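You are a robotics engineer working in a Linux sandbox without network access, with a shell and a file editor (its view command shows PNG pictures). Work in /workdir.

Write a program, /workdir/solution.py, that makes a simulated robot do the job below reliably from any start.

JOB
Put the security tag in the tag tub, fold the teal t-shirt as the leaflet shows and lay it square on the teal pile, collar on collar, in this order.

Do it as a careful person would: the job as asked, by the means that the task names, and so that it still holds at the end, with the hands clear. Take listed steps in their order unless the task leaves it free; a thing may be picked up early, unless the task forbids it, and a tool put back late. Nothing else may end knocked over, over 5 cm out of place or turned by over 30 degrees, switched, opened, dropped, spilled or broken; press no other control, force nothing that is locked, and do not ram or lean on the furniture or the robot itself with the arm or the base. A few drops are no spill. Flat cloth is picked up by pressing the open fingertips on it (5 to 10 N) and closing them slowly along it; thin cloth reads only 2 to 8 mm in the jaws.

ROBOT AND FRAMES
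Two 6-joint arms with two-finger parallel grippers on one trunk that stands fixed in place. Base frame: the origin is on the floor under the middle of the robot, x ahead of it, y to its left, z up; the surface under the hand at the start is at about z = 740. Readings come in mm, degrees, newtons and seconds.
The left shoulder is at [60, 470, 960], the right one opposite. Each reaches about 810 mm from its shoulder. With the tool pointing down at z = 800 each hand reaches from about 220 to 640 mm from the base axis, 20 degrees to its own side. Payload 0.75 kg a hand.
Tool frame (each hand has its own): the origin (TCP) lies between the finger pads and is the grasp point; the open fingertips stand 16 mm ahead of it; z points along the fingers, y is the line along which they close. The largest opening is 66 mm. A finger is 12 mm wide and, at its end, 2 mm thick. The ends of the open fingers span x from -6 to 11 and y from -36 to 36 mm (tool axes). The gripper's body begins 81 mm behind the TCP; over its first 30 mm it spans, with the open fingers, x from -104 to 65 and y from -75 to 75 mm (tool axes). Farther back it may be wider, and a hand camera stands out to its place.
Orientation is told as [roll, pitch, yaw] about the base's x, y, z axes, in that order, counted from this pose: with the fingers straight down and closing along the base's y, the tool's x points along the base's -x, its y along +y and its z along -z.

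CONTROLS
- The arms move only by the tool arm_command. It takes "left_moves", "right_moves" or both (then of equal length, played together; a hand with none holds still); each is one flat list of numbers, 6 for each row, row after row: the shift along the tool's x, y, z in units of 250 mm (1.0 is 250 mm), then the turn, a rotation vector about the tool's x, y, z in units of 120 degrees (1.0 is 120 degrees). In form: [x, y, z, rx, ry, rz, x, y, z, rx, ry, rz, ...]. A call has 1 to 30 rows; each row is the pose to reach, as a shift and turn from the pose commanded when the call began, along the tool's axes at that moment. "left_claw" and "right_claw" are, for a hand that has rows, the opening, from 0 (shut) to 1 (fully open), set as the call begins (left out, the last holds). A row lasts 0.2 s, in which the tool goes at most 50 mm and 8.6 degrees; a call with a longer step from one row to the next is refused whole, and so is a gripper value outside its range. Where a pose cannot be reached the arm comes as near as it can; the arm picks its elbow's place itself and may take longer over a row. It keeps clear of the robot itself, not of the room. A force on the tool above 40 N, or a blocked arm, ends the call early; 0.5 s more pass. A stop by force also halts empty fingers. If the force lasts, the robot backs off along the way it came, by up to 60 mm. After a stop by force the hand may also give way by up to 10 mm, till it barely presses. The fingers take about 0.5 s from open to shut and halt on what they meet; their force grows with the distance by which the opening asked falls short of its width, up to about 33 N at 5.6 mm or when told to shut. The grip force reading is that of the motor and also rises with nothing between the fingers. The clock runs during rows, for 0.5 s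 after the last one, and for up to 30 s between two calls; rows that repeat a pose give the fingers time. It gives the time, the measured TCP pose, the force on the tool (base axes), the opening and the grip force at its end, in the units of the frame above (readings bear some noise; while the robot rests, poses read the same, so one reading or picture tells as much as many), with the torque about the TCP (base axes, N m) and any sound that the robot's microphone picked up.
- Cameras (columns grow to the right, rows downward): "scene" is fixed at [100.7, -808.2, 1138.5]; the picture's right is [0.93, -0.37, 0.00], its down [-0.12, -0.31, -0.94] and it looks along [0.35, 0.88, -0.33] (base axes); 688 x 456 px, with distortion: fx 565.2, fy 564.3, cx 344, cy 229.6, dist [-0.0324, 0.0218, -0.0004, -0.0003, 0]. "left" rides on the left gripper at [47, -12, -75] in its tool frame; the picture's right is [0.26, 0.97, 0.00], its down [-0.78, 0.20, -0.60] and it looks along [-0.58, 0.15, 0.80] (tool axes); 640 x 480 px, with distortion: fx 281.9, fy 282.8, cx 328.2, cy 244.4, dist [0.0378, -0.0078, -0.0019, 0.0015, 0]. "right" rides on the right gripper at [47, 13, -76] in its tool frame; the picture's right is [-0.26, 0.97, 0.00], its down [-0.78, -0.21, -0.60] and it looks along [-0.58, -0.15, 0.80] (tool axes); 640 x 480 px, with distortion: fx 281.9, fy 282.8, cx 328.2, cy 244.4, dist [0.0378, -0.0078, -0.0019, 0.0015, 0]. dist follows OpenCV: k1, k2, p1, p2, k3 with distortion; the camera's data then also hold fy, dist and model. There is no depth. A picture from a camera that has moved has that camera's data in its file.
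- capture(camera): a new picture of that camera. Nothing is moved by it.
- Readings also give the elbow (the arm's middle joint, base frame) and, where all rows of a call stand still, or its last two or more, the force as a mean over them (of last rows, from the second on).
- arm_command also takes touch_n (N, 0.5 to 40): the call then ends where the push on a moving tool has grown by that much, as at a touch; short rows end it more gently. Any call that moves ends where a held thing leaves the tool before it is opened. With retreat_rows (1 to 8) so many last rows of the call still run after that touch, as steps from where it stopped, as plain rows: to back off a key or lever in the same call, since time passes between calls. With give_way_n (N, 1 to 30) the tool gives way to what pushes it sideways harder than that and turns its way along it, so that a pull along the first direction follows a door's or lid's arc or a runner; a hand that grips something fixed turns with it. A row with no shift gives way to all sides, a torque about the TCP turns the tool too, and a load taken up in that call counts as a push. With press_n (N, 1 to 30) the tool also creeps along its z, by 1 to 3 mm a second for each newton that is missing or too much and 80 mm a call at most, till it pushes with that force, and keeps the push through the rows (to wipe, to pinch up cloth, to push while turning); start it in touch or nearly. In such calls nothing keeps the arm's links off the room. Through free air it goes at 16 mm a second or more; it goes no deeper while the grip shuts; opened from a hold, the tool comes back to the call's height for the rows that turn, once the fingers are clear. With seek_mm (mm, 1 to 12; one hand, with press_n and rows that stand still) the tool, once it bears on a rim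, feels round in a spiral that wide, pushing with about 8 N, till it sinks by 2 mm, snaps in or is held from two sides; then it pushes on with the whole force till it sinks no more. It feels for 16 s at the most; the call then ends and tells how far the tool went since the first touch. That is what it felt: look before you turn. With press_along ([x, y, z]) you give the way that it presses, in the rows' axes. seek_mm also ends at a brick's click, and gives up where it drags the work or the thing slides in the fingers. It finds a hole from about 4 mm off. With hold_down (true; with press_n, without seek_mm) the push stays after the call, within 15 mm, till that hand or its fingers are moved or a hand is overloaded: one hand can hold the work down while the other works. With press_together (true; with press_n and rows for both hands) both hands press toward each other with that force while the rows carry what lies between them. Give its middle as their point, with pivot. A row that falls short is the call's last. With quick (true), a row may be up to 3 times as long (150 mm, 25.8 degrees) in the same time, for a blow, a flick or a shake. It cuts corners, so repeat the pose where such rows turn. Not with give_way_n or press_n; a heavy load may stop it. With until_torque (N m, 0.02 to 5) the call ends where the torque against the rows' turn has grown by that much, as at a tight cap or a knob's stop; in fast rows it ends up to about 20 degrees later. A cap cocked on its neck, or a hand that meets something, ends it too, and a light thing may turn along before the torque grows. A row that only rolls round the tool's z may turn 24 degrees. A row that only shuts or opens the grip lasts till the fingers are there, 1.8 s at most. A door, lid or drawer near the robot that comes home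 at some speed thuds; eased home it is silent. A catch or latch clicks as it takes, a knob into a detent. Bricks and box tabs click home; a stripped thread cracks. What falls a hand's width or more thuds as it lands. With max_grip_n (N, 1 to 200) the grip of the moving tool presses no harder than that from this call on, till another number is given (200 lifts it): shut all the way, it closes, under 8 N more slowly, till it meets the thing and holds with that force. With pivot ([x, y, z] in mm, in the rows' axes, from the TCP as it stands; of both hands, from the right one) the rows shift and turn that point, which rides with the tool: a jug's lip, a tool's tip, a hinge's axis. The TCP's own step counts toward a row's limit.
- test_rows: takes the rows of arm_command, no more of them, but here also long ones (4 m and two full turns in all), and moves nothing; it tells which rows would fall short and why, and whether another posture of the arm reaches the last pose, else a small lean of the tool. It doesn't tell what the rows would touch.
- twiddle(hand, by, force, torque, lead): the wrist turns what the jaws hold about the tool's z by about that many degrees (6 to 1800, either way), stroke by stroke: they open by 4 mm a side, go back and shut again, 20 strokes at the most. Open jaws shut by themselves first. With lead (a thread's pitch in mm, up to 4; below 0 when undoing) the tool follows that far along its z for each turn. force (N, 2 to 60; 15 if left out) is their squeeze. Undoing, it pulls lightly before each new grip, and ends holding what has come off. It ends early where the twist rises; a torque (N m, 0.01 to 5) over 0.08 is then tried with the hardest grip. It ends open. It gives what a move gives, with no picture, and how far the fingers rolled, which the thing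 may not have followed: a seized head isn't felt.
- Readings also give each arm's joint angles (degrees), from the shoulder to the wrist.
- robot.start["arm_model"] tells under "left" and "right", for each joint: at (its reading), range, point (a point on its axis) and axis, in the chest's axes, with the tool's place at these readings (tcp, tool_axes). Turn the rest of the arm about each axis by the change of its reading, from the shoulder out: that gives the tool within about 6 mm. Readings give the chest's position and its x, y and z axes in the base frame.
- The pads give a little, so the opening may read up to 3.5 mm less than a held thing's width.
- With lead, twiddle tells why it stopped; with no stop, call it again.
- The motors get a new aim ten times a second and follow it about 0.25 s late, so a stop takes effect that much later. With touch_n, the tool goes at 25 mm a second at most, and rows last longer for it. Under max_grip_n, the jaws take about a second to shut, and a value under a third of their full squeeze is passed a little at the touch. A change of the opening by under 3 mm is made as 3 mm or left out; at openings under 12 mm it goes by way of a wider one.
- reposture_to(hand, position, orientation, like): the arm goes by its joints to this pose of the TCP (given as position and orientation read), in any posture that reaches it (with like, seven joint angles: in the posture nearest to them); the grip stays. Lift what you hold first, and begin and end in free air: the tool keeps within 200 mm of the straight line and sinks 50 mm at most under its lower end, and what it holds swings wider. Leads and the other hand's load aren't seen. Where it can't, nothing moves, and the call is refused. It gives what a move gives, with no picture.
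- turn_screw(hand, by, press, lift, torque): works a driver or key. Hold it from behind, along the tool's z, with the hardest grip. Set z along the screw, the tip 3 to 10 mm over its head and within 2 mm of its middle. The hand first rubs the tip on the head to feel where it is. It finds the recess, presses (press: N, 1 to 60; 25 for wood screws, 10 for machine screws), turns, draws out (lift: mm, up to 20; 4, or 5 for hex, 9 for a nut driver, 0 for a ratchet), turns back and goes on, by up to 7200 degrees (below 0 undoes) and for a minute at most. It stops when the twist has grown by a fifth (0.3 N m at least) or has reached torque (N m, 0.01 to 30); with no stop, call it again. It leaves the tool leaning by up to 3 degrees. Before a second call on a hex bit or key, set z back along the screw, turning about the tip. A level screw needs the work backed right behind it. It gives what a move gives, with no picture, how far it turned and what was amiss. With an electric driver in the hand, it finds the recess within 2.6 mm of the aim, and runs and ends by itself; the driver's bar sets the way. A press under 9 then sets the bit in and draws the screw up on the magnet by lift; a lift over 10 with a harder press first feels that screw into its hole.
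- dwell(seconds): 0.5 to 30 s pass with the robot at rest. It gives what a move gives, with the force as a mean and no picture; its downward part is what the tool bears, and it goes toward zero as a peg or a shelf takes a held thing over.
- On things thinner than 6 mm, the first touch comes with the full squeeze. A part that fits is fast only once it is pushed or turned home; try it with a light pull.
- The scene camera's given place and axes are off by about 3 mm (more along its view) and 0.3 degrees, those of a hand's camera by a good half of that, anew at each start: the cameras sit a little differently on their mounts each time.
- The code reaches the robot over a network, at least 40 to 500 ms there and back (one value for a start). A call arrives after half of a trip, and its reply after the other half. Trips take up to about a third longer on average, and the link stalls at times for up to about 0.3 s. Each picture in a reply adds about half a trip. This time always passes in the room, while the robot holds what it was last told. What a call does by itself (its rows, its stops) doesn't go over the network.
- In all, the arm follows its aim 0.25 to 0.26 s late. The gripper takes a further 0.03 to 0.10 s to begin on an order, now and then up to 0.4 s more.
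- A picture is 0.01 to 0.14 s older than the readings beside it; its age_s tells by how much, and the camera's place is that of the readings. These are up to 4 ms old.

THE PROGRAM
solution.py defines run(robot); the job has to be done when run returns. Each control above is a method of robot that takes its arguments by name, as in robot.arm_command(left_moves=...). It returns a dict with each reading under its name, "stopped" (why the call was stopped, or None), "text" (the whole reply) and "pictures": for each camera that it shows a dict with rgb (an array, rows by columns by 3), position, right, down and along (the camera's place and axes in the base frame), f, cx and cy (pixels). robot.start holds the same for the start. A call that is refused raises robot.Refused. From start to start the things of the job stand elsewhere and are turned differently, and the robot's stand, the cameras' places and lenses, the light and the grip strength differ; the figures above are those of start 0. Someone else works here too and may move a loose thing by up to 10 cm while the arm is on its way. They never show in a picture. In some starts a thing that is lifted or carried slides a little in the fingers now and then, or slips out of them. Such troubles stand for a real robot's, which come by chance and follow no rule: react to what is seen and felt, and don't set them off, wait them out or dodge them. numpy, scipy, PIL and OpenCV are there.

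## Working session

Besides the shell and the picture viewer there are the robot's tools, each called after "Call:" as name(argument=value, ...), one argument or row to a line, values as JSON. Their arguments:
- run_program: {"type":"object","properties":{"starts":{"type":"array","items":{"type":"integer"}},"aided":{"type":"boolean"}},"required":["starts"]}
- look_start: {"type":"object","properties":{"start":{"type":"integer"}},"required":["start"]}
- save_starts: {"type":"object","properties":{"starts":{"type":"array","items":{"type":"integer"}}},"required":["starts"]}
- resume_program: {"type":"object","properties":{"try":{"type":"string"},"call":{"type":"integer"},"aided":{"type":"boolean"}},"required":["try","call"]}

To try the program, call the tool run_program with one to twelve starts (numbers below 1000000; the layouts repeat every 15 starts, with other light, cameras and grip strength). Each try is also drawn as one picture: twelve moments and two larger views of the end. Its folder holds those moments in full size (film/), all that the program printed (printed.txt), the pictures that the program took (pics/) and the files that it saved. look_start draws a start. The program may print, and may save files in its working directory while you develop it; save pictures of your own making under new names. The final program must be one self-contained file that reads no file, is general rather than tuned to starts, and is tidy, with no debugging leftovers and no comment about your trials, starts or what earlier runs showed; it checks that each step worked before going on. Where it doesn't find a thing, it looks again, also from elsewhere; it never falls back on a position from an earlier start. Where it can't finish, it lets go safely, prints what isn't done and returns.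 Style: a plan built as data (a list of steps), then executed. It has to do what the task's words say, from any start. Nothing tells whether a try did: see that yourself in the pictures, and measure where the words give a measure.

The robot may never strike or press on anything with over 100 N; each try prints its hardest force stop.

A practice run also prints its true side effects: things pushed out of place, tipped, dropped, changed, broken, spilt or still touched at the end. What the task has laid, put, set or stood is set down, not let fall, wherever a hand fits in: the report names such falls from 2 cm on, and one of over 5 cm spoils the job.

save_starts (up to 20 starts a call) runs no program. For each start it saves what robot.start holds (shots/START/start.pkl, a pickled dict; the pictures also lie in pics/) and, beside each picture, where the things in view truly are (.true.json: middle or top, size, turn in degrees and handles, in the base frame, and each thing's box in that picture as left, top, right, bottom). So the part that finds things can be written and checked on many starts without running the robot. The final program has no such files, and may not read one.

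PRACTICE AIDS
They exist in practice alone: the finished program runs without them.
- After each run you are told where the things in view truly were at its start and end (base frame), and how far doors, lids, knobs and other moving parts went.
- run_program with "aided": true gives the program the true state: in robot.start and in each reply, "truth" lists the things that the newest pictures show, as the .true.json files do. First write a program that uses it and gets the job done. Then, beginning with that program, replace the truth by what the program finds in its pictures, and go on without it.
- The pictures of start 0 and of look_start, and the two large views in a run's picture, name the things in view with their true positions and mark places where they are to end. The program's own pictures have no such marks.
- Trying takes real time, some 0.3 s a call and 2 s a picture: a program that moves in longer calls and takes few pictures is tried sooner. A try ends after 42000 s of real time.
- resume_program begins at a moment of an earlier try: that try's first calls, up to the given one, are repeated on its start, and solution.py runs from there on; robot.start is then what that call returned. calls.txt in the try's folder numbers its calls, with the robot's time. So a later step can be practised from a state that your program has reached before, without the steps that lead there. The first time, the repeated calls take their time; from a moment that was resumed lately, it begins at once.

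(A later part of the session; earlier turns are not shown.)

Call:
run_program(
  starts=[0,1,2,3,4,5,6,7,8,9,12,13],
  aided=true,
)

```text
start 0: the program ran to its end; ended at 221 s after 127 calls; force stops 0; side effects: none; picture: runs/011_start0/film.png
truly, at the start (base frame, mm): security tag middle [411.0, 321.0, 751.0], turned -129.0 degrees; tag tub top [371.0, -288.0, 744.0], turned -61.0 degrees; teal t-shirt middle [501.0, 142.0, 744.0], its own corners (two of the hem, then the upper outer ends) [[294.0, 305.0, 745.0], [593.0, 162.0, 747.0], [618.0, -115.0, 743.0], [543.0, 382.0, 741.0]], the middle of its top edge [666.0, 147.0, 742.0], 75% lying open; tag tub middle [371.0, -288.0, 760.0], turned -61.0 degrees; folded teal t-shirt middle [610.0, -310.0, 792.0], turned -62.0 degrees; folded teal t-shirt middle [612.0, -307.0, 771.0], turned -61.0 degrees; folded teal t-shirt middle [611.0, -316.0, 750.0], turned -64.0 degrees
truly, at the end (base frame, mm): security tag middle [371.0, -288.0, 755.0], turned 170.0 degrees; tag tub top [371.0, -288.0, 744.0], turned -61.0 degrees; teal t-shirt middle [650.0, -264.0, 815.0], its own corners (two of the hem, then the upper outer ends) [[617.0, -306.0, 804.0], [591.0, -327.0, 825.0], [669.0, -207.0, 804.0], [678.0, -184.0, 741.0]], the middle of its top edge [635.0, -206.0, 808.0], 27% lying open; folded teal t-shirt middle [610.0, -310.0, 792.0], turned -62.0 degrees; folded teal t-shirt middle [612.0, -307.0, 771.0], turned -61.0 degrees; tag tub middle [371.0, -288.0, 760.0], turned -61.0 degrees; folded teal t-shirt middle [611.0, -316.0, 750.0], turned -64.0 degrees; folding leaflet middle [851.0, 96.0, 873.0], turned -87.0 degrees

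start 1: the program ran to its end; ended at 238 s after 127 calls; force stops 0; side effects: none; picture: runs/011_start1/film.png
truly, at the start (base frame, mm): security tag middle [270.0, 297.0, 751.0], turned 86.0 degrees; tag tub top [343.0, -331.0, 744.0], turned -99.0 degrees; teal t-shirt middle [430.0, 76.0, 744.0], its own corners (two of the hem, then the upper outer ends) [[225.0, 241.0, 746.0], [522.0, 95.0, 747.0], [544.0, -182.0, 743.0], [474.0, 316.0, 741.0]], the middle of its top edge [596.0, 79.0, 742.0], 75% lying open; tag tub middle [343.0, -331.0, 760.0], turned -99.0 degrees; folded teal t-shirt middle [566.0, -370.0, 792.0], turned -75.0 degrees; folded teal t-shirt middle [571.0, -362.0, 771.0], turned -74.0 degrees; folded teal t-shirt middle [568.0, -368.0, 750.0], turned -76.0 degrees; folding leaflet middle [762.0, -4.0, 873.0], turned -89.0 degrees
truly, at the end (base frame, mm): security tag middle [341.0, -330.0, 755.0], turned -149.0 degrees; tag tub top [343.0, -331.0, 744.0], turned -99.0 degrees; teal t-shirt middle [536.0, -370.0, 823.0], its own corners (two of the hem, then the upper outer ends) [[527.0, -354.0, 835.0], [572.0, -383.0, 805.0], [581.0, -342.0, 808.0], [604.0, -396.0, 828.0]], the middle of its top edge [636.0, -371.0, 804.0], 26% lying open; folded teal t-shirt middle [566.0, -370.0, 792.0], turned -75.0 degrees; folded teal t-shirt middle [571.0, -362.0, 771.0], turned -74.0 degrees; tag tub middle [343.0, -331.0, 760.0], turned -99.0 degrees; folded teal t-shirt middle [568.0, -368.0, 750.0], turned -76.0 degrees; folding leaflet middle [762.0, -4.0, 873.0], turned -89.0 degrees

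start 2: the program ran to its end; ended at 182 s after 127 calls; force stops 0; side effects: none; picture: runs/011_start2/film.png
truly, at the start (base frame, mm): security tag middle [474.0, 412.0, 751.0], turned 11.0 degrees; tag tub top [327.0, -330.0, 744.0], turned -95.0 degrees; teal t-shirt middle [499.0, 60.0, 744.0], its own corners (two of the hem, then the upper outer ends) [[304.0, 239.0, 746.0], [592.0, 73.0, 747.0], [595.0, -205.0, 742.0], [559.0, 297.0, 741.0]], the middle of its top edge [664.0, 52.0, 742.0], 75% lying open; tag tub middle [327.0, -330.0, 760.0], turned -95.0 degrees
truly, at the end (base frame, mm): security tag middle [321.0, -332.0, 755.0], turned 37.0 degrees; teal t-shirt middle [535.0, -421.0, 821.0], its own corners (two of the hem, then the upper outer ends) [[534.0, -350.0, 812.0], [505.0, -430.0, 806.0], [626.0, -506.0, 741.0], [582.0, -419.0, 803.0]], the middle of its top edge [608.0, -420.0, 804.0], 27% lying open; folded teal t-shirt middle [515.0, -421.0, 792.0], turned -88.0 degrees; folded teal t-shirt middle [522.0, -413.0, 771.0], turned -87.0 degrees; tag tub middle [327.0, -330.0, 760.0], turned -95.0 degrees; folded teal t-shirt middle [517.0, -422.0, 750.0], turned -89.0 degrees; folding leaflet middle [811.0, -94.0, 873.0], turned -88.0 degrees

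start 3: the program ran to its end; ended at 196 s after 127 calls; force stops 0; side effects: none; picture: runs/011_start3/film.png
truly, at the start (base frame, mm): security tag middle [327.0, 425.0, 751.0], turned 36.0 degrees; tag tub top [269.0, -329.0, 744.0], turned -92.0 degrees; teal t-shirt middle [442.0, 114.0, 744.0], its own corners (two of the hem, then the upper outer ends) [[229.0, 269.0, 746.0], [533.0, 138.0, 747.0], [569.0, -137.0, 743.0], [474.0, 356.0, 741.0]], the middle of its top edge [607.0, 126.0, 742.0], 75% lying open; tag tub middle [269.0, -329.0, 760.0], turned -92.0 degrees; folded teal t-shirt middle [500.0, -337.0, 792.0], turned -68.0 degrees
truly, at the end (base frame, mm): security tag middle [263.0, -331.0, 755.0], turned 40.0 degrees; tag tub top [270.0, -329.0, 744.0], turned -92.0 degrees; teal t-shirt middle [510.0, -335.0, 821.0], its own corners (two of the hem, then the upper outer ends) [[517.0, -300.0, 807.0], [514.0, -342.0, 804.0], [549.0, -296.0, 803.0], [590.0, -309.0, 817.0]], the middle of its top edge [607.0, -292.0, 795.0], 27% lying open; folded teal t-shirt middle [500.0, -337.0, 792.0], turned -68.0 degrees; folded teal t-shirt middle [503.0, -334.0, 771.0], turned -67.0 degrees; folded teal t-shirt middle [501.0, -340.0, 750.0], turned -69.0 degrees; tag tub middle [270.0, -329.0, 760.0], turned -92.0 degrees; folding leaflet middle [815.0, -40.0, 873.0], turned -87.0 degrees

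start 4: the program ran to its end; ended at 181 s after 128 calls; force stops 0; side effects: none; picture: runs/011_start4/film.png
truly, at the start (base frame, mm): security tag middle [333.0, 396.0, 751.0], turned -28.0 degrees; tag tub top [350.0, -366.0, 744.0], turned -90.0 degrees; teal t-shirt middle [464.0, 99.0, 744.0], its own corners (two of the hem, then the upper outer ends) [[240.0, 238.0, 746.0], [554.0, 129.0, 747.0], [609.0, -143.0, 743.0], [479.0, 343.0, 741.0]], the middle of its top edge [628.0, 122.0, 742.0], 75% lying open; tag tub middle [350.0, -366.0, 760.0], turned -90.0 degrees; folded teal t-shirt middle [555.0, -357.0, 792.0], turned -73.0 degrees; folded teal t-shirt middle [560.0, -351.0, 771.0], turned -72.0 degrees; folded teal t-shirt middle [557.0, -356.0, 750.0], turned -74.0 degrees
truly, at the end (base frame, mm): teal t-shirt middle [575.0, -344.0, 817.0], its own corners (two of the hem, then the upper outer ends) [[570.0, -313.0, 804.0], [572.0, -366.0, 806.0], [680.0, -405.0, 741.0], [626.0, -372.0, 814.0]], the middle of its top edge [673.0, -326.0, 790.0], 29% lying open; folded teal t-shirt middle [555.0, -357.0, 792.0], turned -73.0 degrees; folded teal t-shirt middle [560.0, -351.0, 771.0], turned -72.0 degrees; folded teal t-shirt middle [557.0, -356.0, 750.0], turned -74.0 degrees; tag tub middle [350.0, -366.0, 760.0], turned -90.0 degrees; folding leaflet middle [762.0, 54.0, 873.0], turned -88.0 degrees

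start 5: the program ran to its end; ended at 227 s after 127 calls; force stops 0; side effects: none; picture: runs/011_start5/film.png
truly, at the start (base frame, mm): security tag middle [388.0, 349.0, 751.0], turned -172.0 degrees; tag tub top [242.0, -412.0, 744.0], turned -84.0 degrees; teal t-shirt middle [414.0, 80.0, 744.0], its own corners (two of the hem, then the upper outer ends) [[212.0, 250.0, 746.0], [506.0, 97.0, 747.0], [522.0, -181.0, 743.0], [463.0, 318.0, 741.0]], the middle of its top edge [579.0, 79.0, 742.0], 75% lying open; folded teal t-shirt middle [447.0, -402.0, 792.0], turned -76.0 degrees; folded teal t-shirt middle [452.0, -393.0, 771.0], turned -75.0 degrees; folded teal t-shirt middle [449.0, -399.0, 750.0], turned -77.0 degrees; tag tub middle [242.0, -412.0, 760.0], turned -84.0 degrees; folding leaflet middle [738.0, -92.0, 873.0], turned -89.0 degrees
truly, at the end (base frame, mm): security tag middle [244.0, -410.0, 755.0], turned 146.0 degrees; tag tub top [247.0, -410.0, 744.0], turned -83.0 degrees; teal t-shirt middle [438.0, -396.0, 822.0], its own corners (two of the hem, then the upper outer ends) [[444.0, -423.0, 808.0], [436.0, -416.0, 804.0], [493.0, -362.0, 803.0], [512.0, -404.0, 831.0]], the middle of its top edge [562.0, -361.0, 787.0], 28% lying open; folded teal t-shirt middle [447.0, -402.0, 792.0], turned -76.0 degrees; folded teal t-shirt middle [452.0, -393.0, 771.0], turned -75.0 degrees; folded teal t-shirt middle [449.0, -399.0, 750.0], turned -77.0 degrees; tag tub middle [247.0, -410.0, 760.0], turned -83.0 degrees; folding leaflet middle [738.0, -92.0, 873.0], turned -89.0 degrees

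start 6: the program ran to its end; ended at 173 s after 124 calls; force stops 0; side effects: none; picture: runs/011_start6/film.png
truly, at the start (base frame, mm): security tag middle [329.0, 346.0, 751.0], turned -101.0 degrees; tag tub top [282.0, -323.0, 744.0], turned -103.0 degrees; teal t-shirt middle [478.0, 105.0, 744.0], its own corners (two of the hem, then the upper outer ends) [[244.0, 227.0, 746.0], [564.0, 141.0, 747.0], [640.0, -126.0, 743.0], [474.0, 349.0, 741.0]], the middle of its top edge [639.0, 140.0, 742.0], 75% lying open; tag tub middle [282.0, -323.0, 760.0], turned -103.0 degrees; folded teal t-shirt middle [491.0, -322.0, 792.0], turned -93.0 degrees; folded teal t-shirt middle [497.0, -319.0, 771.0], turned -92.0 degrees; folded teal t-shirt middle [491.0, -327.0, 750.0], turned -94.0 degrees
truly, at the end (base frame, mm): security tag middle [278.0, -323.0, 755.0], turned 27.0 degrees; tag tub top [282.0, -323.0, 744.0], turned -103.0 degrees; teal t-shirt middle [469.0, -314.0, 819.0], its own corners (two of the hem, then the upper outer ends) [[518.0, -249.0, 817.0], [509.0, -393.0, 806.0], [499.0, -282.0, 805.0], [525.0, -343.0, 815.0]], the middle of its top edge [573.0, -318.0, 808.0], 31% lying open; tag tub middle [282.0, -323.0, 760.0], turned -103.0 degrees; folded teal t-shirt middle [491.0, -322.0, 792.0], turned -93.0 degrees; folded teal t-shirt middle [497.0, -319.0, 771.0], turned -92.0 degrees; folded teal t-shirt middle [491.0, -327.0, 750.0], turned -94.0 degrees

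start 7: the program ran to its end; ended at 196 s after 121 calls; force stops 0; side effects: wj tee is still touched; picture: runs/011_start7/film.png
truly, at the start (base frame, mm): security tag middle [335.0, 352.0, 751.0], turned 105.0 degrees; tag tub top [326.0, -330.0, 744.0], turned -89.0 degrees; teal t-shirt middle [489.0, 132.0, 744.0], its own corners (two of the hem, then the upper outer ends) [[277.0, 289.0, 746.0], [581.0, 155.0, 747.0], [613.0, -121.0, 742.0], [524.0, 374.0, 741.0]], the middle of its top edge [654.0, 142.0, 742.0], 75% lying open; tag tub middle [326.0, -330.0, 760.0], turned -89.0 degrees; folded teal t-shirt middle [558.0, -319.0, 792.0], turned -107.0 degrees; folded teal t-shirt middle [563.0, -319.0, 771.0], turned -106.0 degrees; folded teal t-shirt middle [556.0, -321.0, 750.0], turned -109.0 degrees
truly, at the end (base frame, mm): security tag middle [326.0, -334.0, 755.0], turned 140.0 degrees; tag tub top [326.0, -330.0, 744.0], turned -89.0 degrees; teal t-shirt middle [555.0, -315.0, 828.0], its own corners (two of the hem, then the upper outer ends) [[592.0, -300.0, 805.0], [570.0, -357.0, 804.0], [674.0, -395.0, 792.0], [588.0, -335.0, 803.0]], the middle of its top edge [638.0, -325.0, 804.0], 25% lying open; folded teal t-shirt middle [558.0, -319.0, 792.0], turned -107.0 degrees; folded teal t-shirt middle [563.0, -319.0, 771.0], turned -106.0 degrees; folded teal t-shirt middle [556.0, -321.0, 750.0], turned -109.0 degrees; tag tub middle [326.0, -330.0, 760.0], turned -89.0 degrees

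start 8: the program ran to its end; ended at 182 s after 127 calls; force stops 0; side effects: none; picture: runs/011_start8/film.png
truly, at the start (base frame, mm): security tag middle [323.0, 376.0, 751.0], turned -35.0 degrees; tag tub top [300.0, -336.0, 744.0], turned -99.0 degrees; teal t-shirt middle [462.0, 107.0, 744.0], its own corners (two of the hem, then the upper outer ends) [[244.0, 255.0, 745.0], [553.0, 133.0, 747.0], [597.0, -142.0, 743.0], [487.0, 349.0, 741.0]], the middle of its top edge [627.0, 123.0, 742.0], 75% lying open; tag tub middle [300.0, -336.0, 760.0], turned -99.0 degrees; folded teal t-shirt middle [545.0, -309.0, 792.0], turned -88.0 degrees
truly, at the end (base frame, mm): security tag middle [297.0, -340.0, 755.0], turned 31.0 degrees; tag tub top [300.0, -336.0, 744.0], turned -99.0 degrees; teal t-shirt middle [611.0, -308.0, 805.0], its own corners (two of the hem, then the upper outer ends) [[572.0, -263.0, 825.0], [427.0, -351.0, 769.0], [631.0, -346.0, 803.0], [634.0, -209.0, 782.0]], the middle of its top edge [653.0, -223.0, 760.0], 28% lying open; folded teal t-shirt middle [545.0, -309.0, 792.0], turned -89.0 degrees; folded teal t-shirt middle [552.0, -302.0, 771.0], turned -87.0 degrees; folded teal t-shirt middle [546.0, -310.0, 750.0], turned -90.0 degrees; folding leaflet middle [826.0, -16.0, 873.0], turned -88.0 degrees; tag tub middle [300.0, -336.0, 760.0], turned -99.0 degrees

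start 9: the program ran to its end; ended at 224 s after 127 calls; force stops 0; side effects: none; picture: runs/011_start9/film.png
truly, at the start (base frame, mm): security tag middle [346.0, 301.0, 751.0], turned -79.0 degrees; tag tub top [260.0, -351.0, 744.0], turned -85.0 degrees; teal t-shirt middle [431.0, 35.0, 744.0], its own corners (two of the hem, then the upper outer ends) [[229.0, 204.0, 746.0], [524.0, 52.0, 747.0], [540.0, -226.0, 743.0], [481.0, 274.0, 741.0]], the middle of its top edge [597.0, 34.0, 742.0], 75% lying open; tag tub middle [260.0, -351.0, 760.0], turned -85.0 degrees; folded teal t-shirt middle [468.0, -371.0, 792.0], turned -71.0 degrees; folded teal t-shirt middle [472.0, -365.0, 771.0], turned -70.0 degrees
truly, at the end (base frame, mm): security tag middle [255.0, -346.0, 755.0], turned -36.0 degrees; teal t-shirt middle [439.0, -381.0, 821.0], its own corners (two of the hem, then the upper outer ends) [[473.0, -285.0, 805.0], [511.0, -392.0, 809.0], [463.0, -358.0, 815.0], [482.0, -423.0, 827.0]], the middle of its top edge [552.0, -335.0, 808.0], 28% lying open; folded teal t-shirt middle [468.0, -371.0, 792.0], turned -71.0 degrees; folded teal t-shirt middle [472.0, -365.0, 771.0], turned -70.0 degrees; tag tub middle [260.0, -351.0, 760.0], turned -85.0 degrees; folded teal t-shirt middle [469.0, -371.0, 750.0], turned -73.0 degrees; folding leaflet middle [708.0, 44.0, 873.0], turned -89.0 degrees

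start 12: the program ran to its end; ended at 204 s after 127 calls; force stops 0; side effects: none; picture: runs/011_start12/film.png
truly, at the start (base frame, mm): security tag middle [410.0, 323.0, 751.0], turned 26.0 degrees; tag tub top [264.0, -344.0, 744.0], turned -95.0 degrees; teal t-shirt middle [431.0, 1.0, 744.0], its own corners (two of the hem, then the upper outer ends) [[221.0, 162.0, 745.0], [522.0, 23.0, 747.0], [551.0, -254.0, 743.0], [469.0, 242.0, 741.0]], the middle of its top edge [596.0, 8.0, 742.0], 75% lying open; tag tub middle [264.0, -344.0, 760.0], turned -95.0 degrees; folded teal t-shirt middle [482.0, -482.0, 792.0], turned -73.0 degrees; folded teal t-shirt middle [486.0, -475.0, 771.0], turned -72.0 degrees
truly, at the end (base frame, mm): security tag middle [260.0, -346.0, 755.0], turned 36.0 degrees; tag tub top [263.0, -344.0, 744.0], turned -94.0 degrees; teal t-shirt middle [443.0, -491.0, 821.0], its own corners (two of the hem, then the upper outer ends) [[511.0, -464.0, 815.0], [511.0, -524.0, 809.0], [457.0, -448.0, 822.0], [487.0, -535.0, 834.0]], the middle of its top edge [557.0, -457.0, 804.0], 27% lying open; tag tub middle [263.0, -344.0, 760.0], turned -94.0 degrees; folded teal t-shirt middle [482.0, -482.0, 792.0], turned -73.0 degrees; folded teal t-shirt middle [486.0, -475.0, 771.0], turned -72.0 degrees; folded teal t-shirt middle [483.0, -481.0, 750.0], turned -75.0 degrees; folding leaflet middle [805.0, -153.0, 873.0], turned -90.0 degrees

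start 13: the program ran to its end; ended at 223 s after 124 calls; force stops 0; side effects: none; picture: runs/011_start13/film.png
truly, at the start (base frame, mm): security tag middle [369.0, 287.0, 751.0], turned -70.0 degrees; teal t-shirt middle [419.0, 25.0, 744.0], its own corners (two of the hem, then the upper outer ends) [[209.0, 185.0, 746.0], [510.0, 47.0, 747.0], [539.0, -230.0, 743.0], [457.0, 266.0, 741.0]], the middle of its top edge [584.0, 33.0, 742.0], 76% lying open; folded teal t-shirt middle [460.0, -386.0, 792.0], turned -95.0 degrees; folded teal t-shirt middle [465.0, -384.0, 771.0], turned -94.0 degrees; folded teal t-shirt middle [459.0, -392.0, 750.0], turned -97.0 degrees; tag tub middle [227.0, -449.0, 760.0], turned -94.0 degrees; folding leaflet middle [766.0, 49.0, 873.0], turned -94.0 degrees
truly, at the end (base frame, mm): security tag middle [234.0, -446.0, 755.0], turned 33.0 degrees; tag tub top [236.0, -452.0, 744.0], turned -94.0 degrees; teal t-shirt middle [485.0, -381.0, 819.0], its own corners (two of the hem, then the upper outer ends) [[473.0, -363.0, 804.0], [414.0, -403.0, 804.0], [622.0, -409.0, 770.0], [508.0, -386.0, 808.0]], the middle of its top edge [568.0, -404.0, 804.0], 28% lying open; tag tub middle [236.0, -452.0, 760.0], turned -94.0 degrees; folded teal t-shirt middle [459.0, -386.0, 792.0], turned -95.0 degrees; folded teal t-shirt middle [465.0, -384.0, 771.0], turned -94.0 degrees; folded teal t-shirt middle [459.0, -392.0, 750.0], turned -97.0 degrees
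```

```bash
cd /workdir && cat dev/s3.py dev/s4.py dev/r4.py; python3 dev/r4.py 011; python3 dev/s3.py 011 half 4 0 1 2 3 4 5 6 7 8 9 12 13
```

```text
from off import *
run=int(sys.argv[1]); names=sys.argv[2].split(','); cols=int(sys.argv[3]); ims=[]
for st in map(int,sys.argv[4:]):
    L,arms,V=calibrated(run,st)
    for n in names: ims.append(label(top(L,V,'ov '+n,x0=190,x1=650,y0=-230,y1=350,s=.66),f'{st} {n}'))
grid(ims,cols)
from off import *
# run, "tag:cam:x:y:z:r,..." starts ; centre 'p' = pile
run=int(sys.argv[1]); specs=[s.split(':') for s in sys.argv[2].split(',')]; cols=int(sys.argv[3]); ims=[]
for st in map(int,sys.argv[4:]):
    L,arms,V=calibrated(run,st)
    T=[t for d in L for t in d.get('truth',[]) if 'folded' in t['name']]
    for name,cam,*c in specs:
        name=name.replace('_',' '); t=tagged(L,V,name.rstrip('0123456789')); i=int(name[len(name.rstrip('0123456789')):] or 0)
        vs=[v for v in t[i] if v.cam==cam] if len(t)>i else []
        if not vs: ims.append(np.zeros((240,320,3),np.uint8)); continue
        if not c: im=cv2.resize(vs[0].rgb[:,:,::-1] if cam=='scene' else vs[0].rgb[::-1,::-1,::-1],(320,240),interpolation=cv2.INTER_AREA)
        elif c[0]=='p': im=crop(vs[0],[*T[0]['centre'][:2],float(c[1])],float(c[2]),320,240)
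        else: im=crop(vs[0],[float(x) for x in c[:3]],float(c[3]),320,240)
        ims.append(label(im,f'{st} {name}'))
grid(ims,cols)
import sys,re,glob
run=int(sys.argv[1])
for f in sorted(glob.glob(f'/workdir/runs/{run:03d}_start*/notes.txt'),key=lambda f:int(re.search(r'start(\d+)',f)[1])):
    out=[];L=open(f).read().splitlines()
    for i,l in enumerate(L):
        if l.startswith('VAR'): out.append(l[4:].replace(' ',''))
        if l.startswith('####'): out.append('|'+l[5:])
        if l.startswith('MISSED'): out.append('X')
        if l.startswith(('TROUBLE','REFUSED')): out.append('!'+l[8:80])
        m=re.match(r'\s*(\d+) t=.* ([lr]) n=1 .* g=([\d.]+) gf=([\d.]+)',l)
        if m and float(m[4])>3 and float(m[3])<15: out.append(m[2]+m[3])
    print(re.search(r'start(\d+)',f)[1],' '.join(out), re.findall(r'w=(\d+)',' '.join(L))[-1]+'s')
0 0(128,-5,3,0,146,(56,0.92),(66,-90,36)) |ov drag |before l3.0 r2.8 |hang |half laid |laid |near down |ov half |before l5.3 r3.0 |far up |far down |ov strip |before l4.7 |pulled |hem up |hem down |ov packet |ov turned |before r4.0 |packet up |over pile |on pile |ov end |side 1431s
1 1(128,-5,8,0,146,(56,0.92),(66,-90,28)) |ov drag |before l3.6 r2.2 |hang |half laid |laid |near down |ov half |before l3.2 r4.0 |far up |far down |ov strip |before l3.2 |pulled |hem up |hem down |ov packet |ov turned |before r7.9 |packet up |over pile |on pile |ov end |side 1401s
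2 2(128,-5,3,25,146,(48,0.92),(56,-90,36)) |ov drag |before l3.2 r1.9 |hang |half laid |laid |near down |ov half |before l2.9 r2.9 |far up |far down |ov strip |before l3.4 |pulled |hem up |hem down |ov packet |ov turned |before r4.6 |packet up |over pile |on pile |ov end |side 1127s
3 3(128,5,8,25,146,(66,0.92),(66,-80,36)) |ov drag |before l3.1 r3.1 |hang |half laid |laid |near down |ov half |before l3.1 r3.1 |far up |far down |ov strip |before l4.8 |pulled |hem up |hem down |ov packet |ov turned |before r8.2 |packet up |over pile |on pile |ov end |side 1305s
4 4(120,-5,3,0,136,(56,1),(56,-90,28)) |ov drag |before l3.4 r2.2 |hang |half laid |laid |near down |ov half |before l4.6 r4.3 |far up |far down |ov strip |before l3.1 |pulled |hem up |hem down |ov packet |ov turned |before r4.6 |packet up |over pile |on pile |ov end |side 1134s
5 5(136,-5,8,0,136,(48,1),(66,-100,36)) |ov drag |before l3.2 r2.9 |hang |half laid |laid |near down |ov half |before l2.7 r3.5 |far up |far down |ov strip |before l4.6 |pulled |hem up |hem down |ov packet |ov turned |before r7.3 |packet up |over pile |on pile |ov end |side 1415s
6 6(120,5,3,25,156,(56,0.92),(66,-90,44)) |ov drag |before l2.9 r2.2 |hang |half laid |laid |near down |ov half |before l2.4 r3.1 |far up |far down |ov strip |before l3.8 |pulled |hem up |hem down |ov packet |ov turned |before r7.0 |packet up |over pile |on pile !a move ended early: a pose is out of reach 1136s
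7 7(136,5,8,25,156,(66,1),(56,-100,36)) |ov drag |before l3.1 r3.1 |hang |half laid |laid |near down |ov half |before l3.1 r2.9 |far up |far down |ov strip |before l4.4 |pulled |hem up |hem down |ov packet |ov turned |before r5.2 |packet up |over pile !a move ended early: a pose is out of reach 1238s
8 8(128,5,3,0,146,(40,0.92),(66,-90,28)) |ov drag |before l3.1 r2.2 |hang |half laid |laid |near down |ov half |before l2.8 r3.1 |far up |far down |ov strip |before l2.7 |pulled |hem up |hem down |ov packet |ov turned |before r6.4 |packet up |over pile |on pile |ov end |side 1166s
9 9(128,-15,14,25,146,(56,0.8),(66,-80,28)) |ov drag |before l2.8 r3.1 |hang |half laid |laid |near down |ov half |before l3.1 r3.5 |far up |far down |ov strip |before l3.8 |pulled |hem up |hem down |ov packet |ov turned |before r8.0 |packet up |over pile |on pile |ov end |side 1442s
12 12(128,-15,14,0,136,(66,0.8),(56,-90,44)) |ov drag |before l2.7 r3.1 |hang |half laid |laid |near down |ov half |before l3.4 r3.7 |far up |far down |ov strip |before l7.5 |pulled |hem up |hem down |ov packet |ov turned |before r5.8 |packet up |over pile |on pile |ov end |side 1320s
13 13(128,5,0,25,146,(56,1),(66,-90,36)) |ov drag |before l3.2 r2.1 |hang |half laid |laid |near down |ov half |before l3.0 r3.0 |far up |far down |ov strip |before l4.2 |pulled |hem up |hem down |ov packet |ov turned |before r4.8 |packet up |over pile |on pile !a move ended early: a pose is out of reach 1354s
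```

View /workdir/dev/z.png

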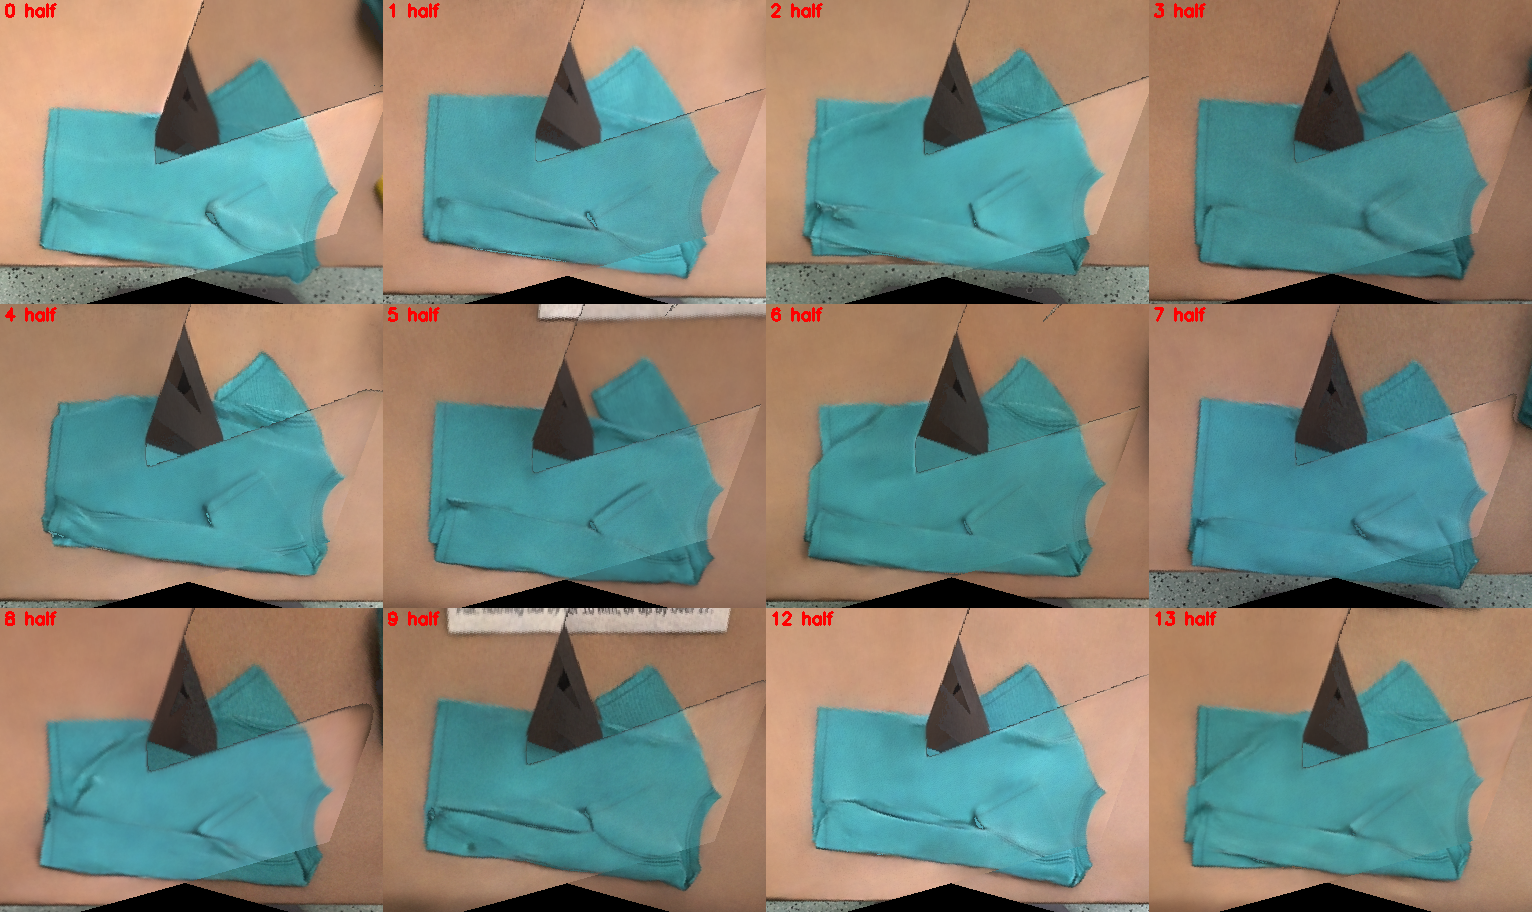

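```bash
cd /workdir && python3 dev/s3.py 011 strip 4 0 1 2 3 4 5 6 7 8 9 12 13 && cp dev/z.png dev/m0.png && python3 dev/s3.py 011 packet 4 0 1 2 3 4 5 6 7 8 9 12 13 && cp dev/z.png dev/m1.png
```

```text
(no output)
```

View /workdir/dev/m0.png

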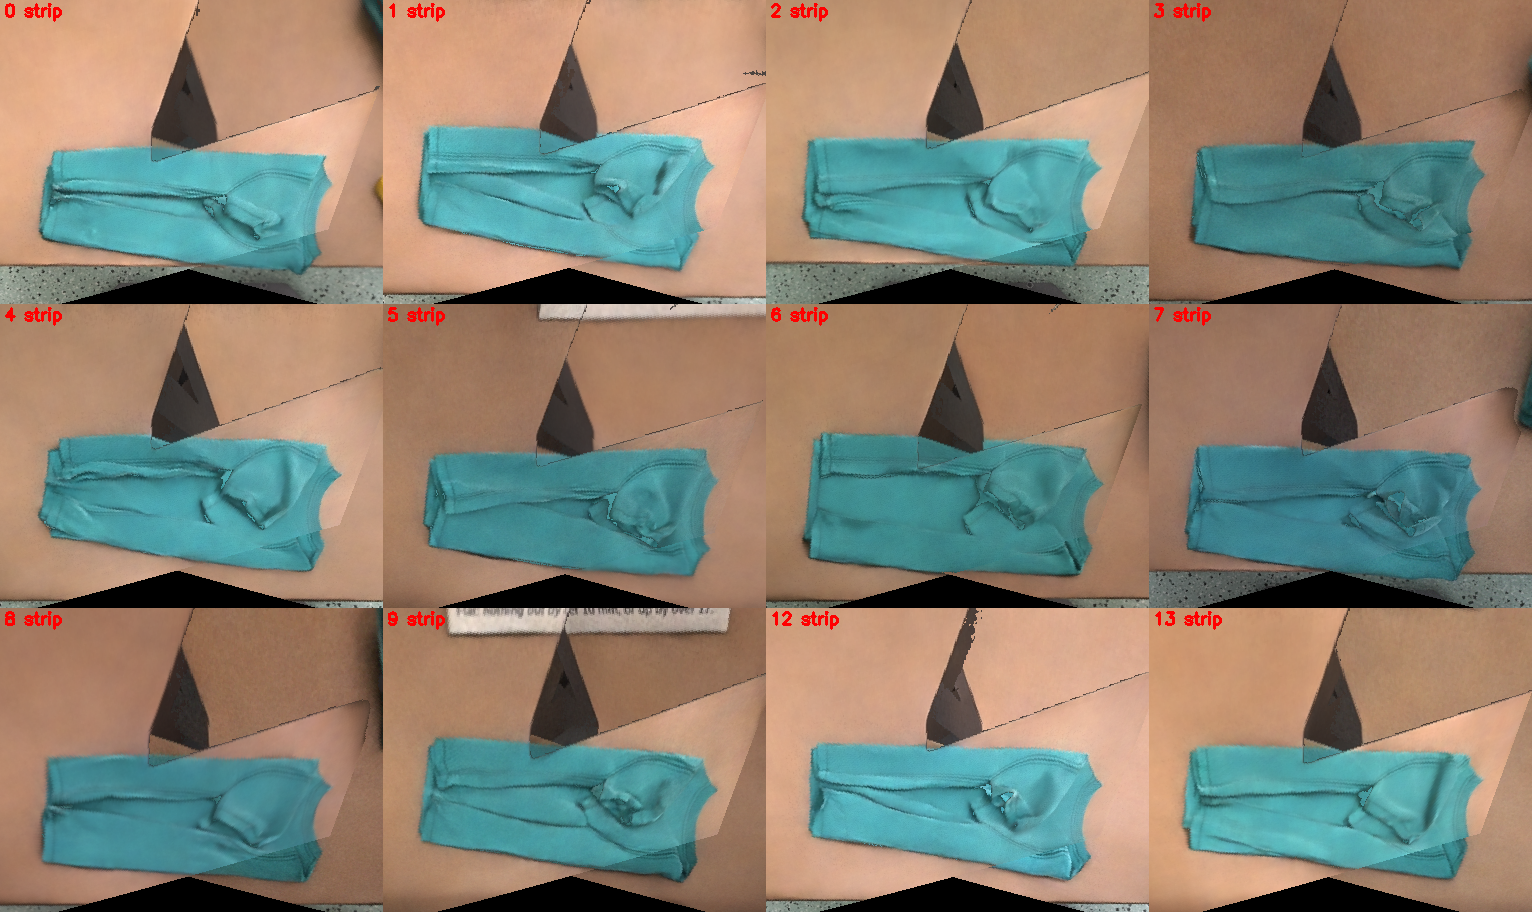

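View /workdir/dev/m1.png

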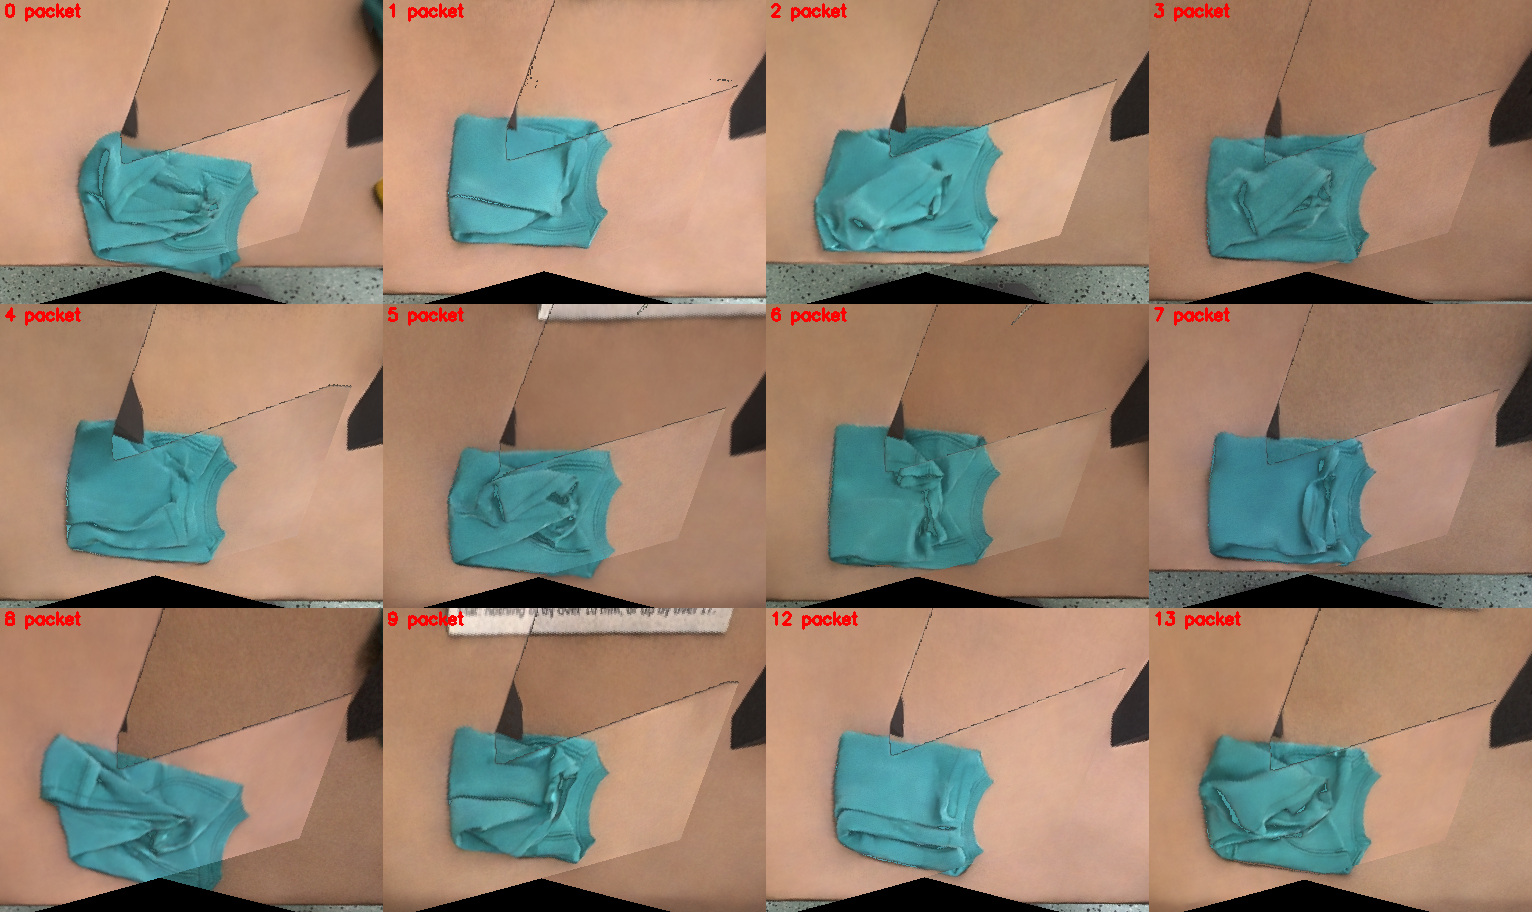

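```bash
cd /workdir && python3 dev/s4.py 011 pulled:scene:320:200:760:260,hem_up:scene:320:100:820:260,hem_up:right,hem_down:scene:320:100:760:200 4 0 1 2 3 4 && cp dev/z.png dev/m0.png && python3 dev/s4.py 011 pulled:scene:320:200:760:260,hem_up:scene:320:100:820:260,hem_up:right,hem_down:scene:320:100:760:200 4 5 6 7 12 13 && cp dev/z.png dev/m1.png
```

```text
(no output)
```

View /workdir/dev/m0.png

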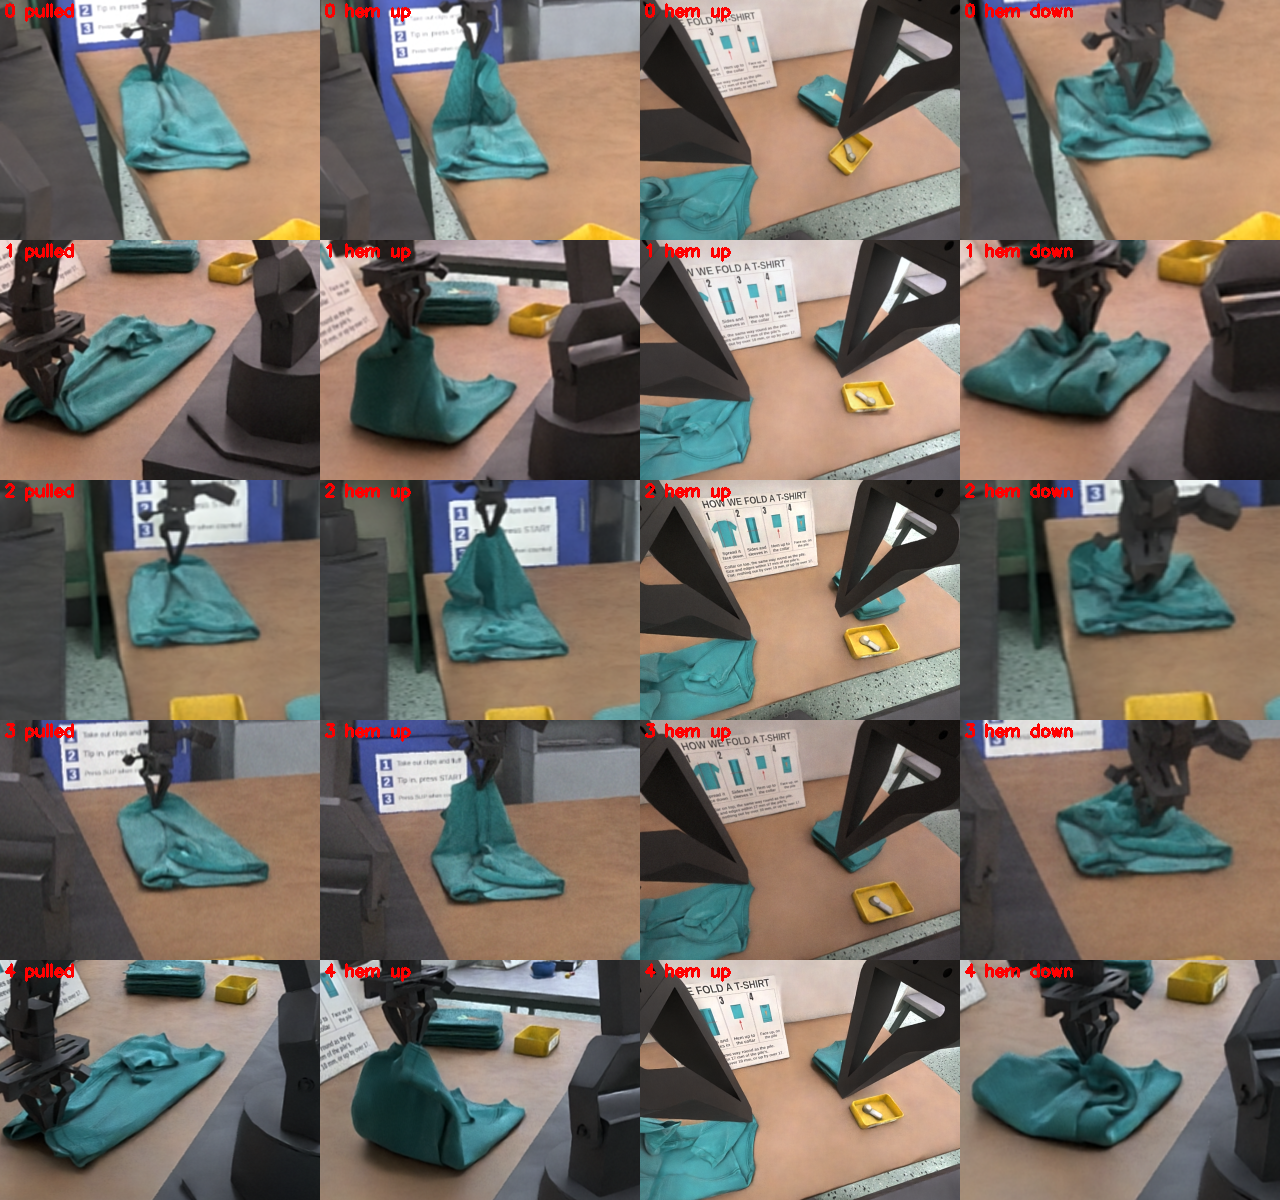

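View /workdir/dev/m1.png

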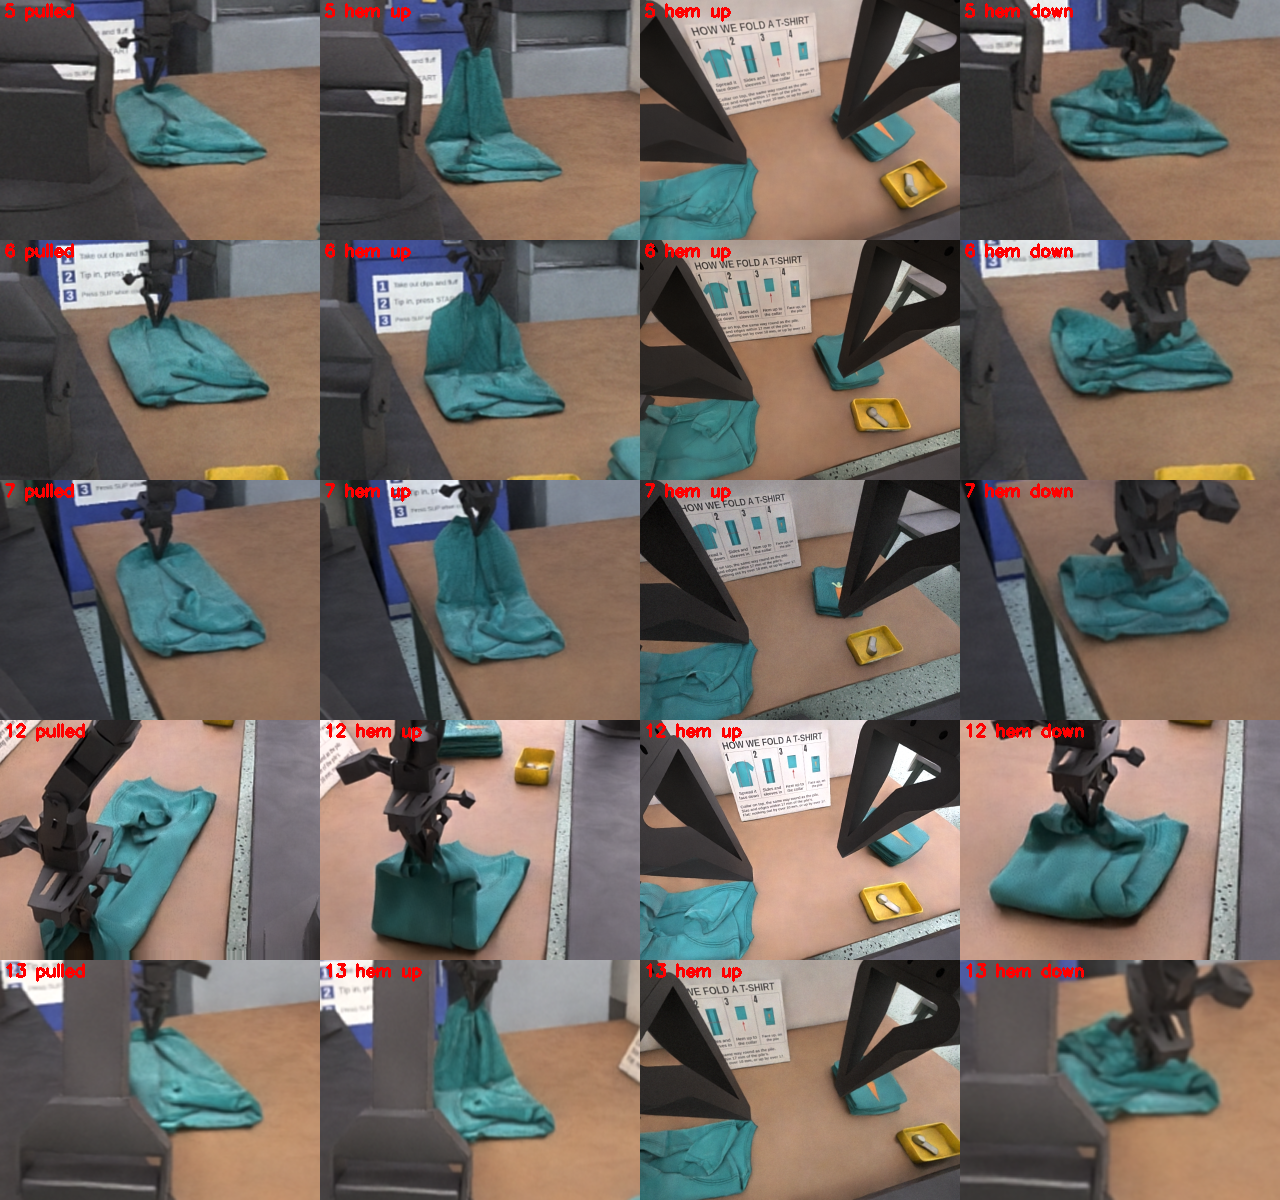

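```bash
cd /workdir && python3 dev/s4.py 011 ov_end:right:p:810:200,ov_end:scene:p:810:190 4 0 1 2 3 4 5 8 9 12 && cp dev/z.png dev/m0.png
```

```text
(no output)
```

View /workdir/dev/m0.png

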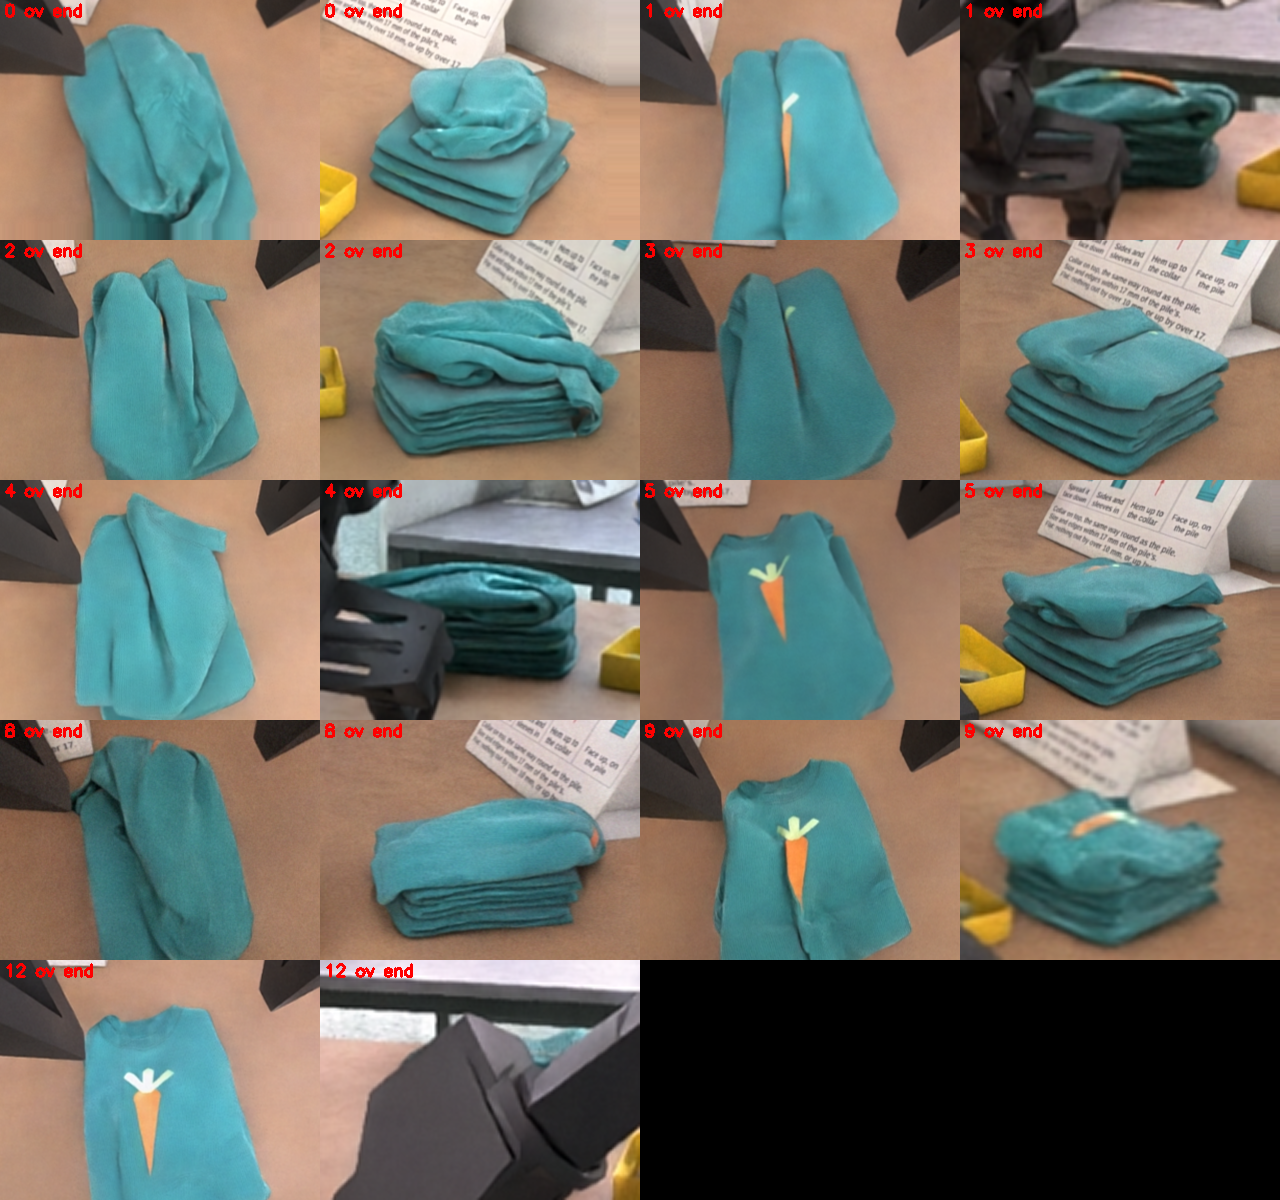

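```bash
cd /workdir && python3 dev/s4.py 011 packet_up:scene:420:-120:930:200,packet_up:left,over_pile:scene:p:930:280,on_pile:scene:p:830:200 4 1 4 5 9 12 && cp dev/z.png dev/m0.png
```

```text
(no output)
```

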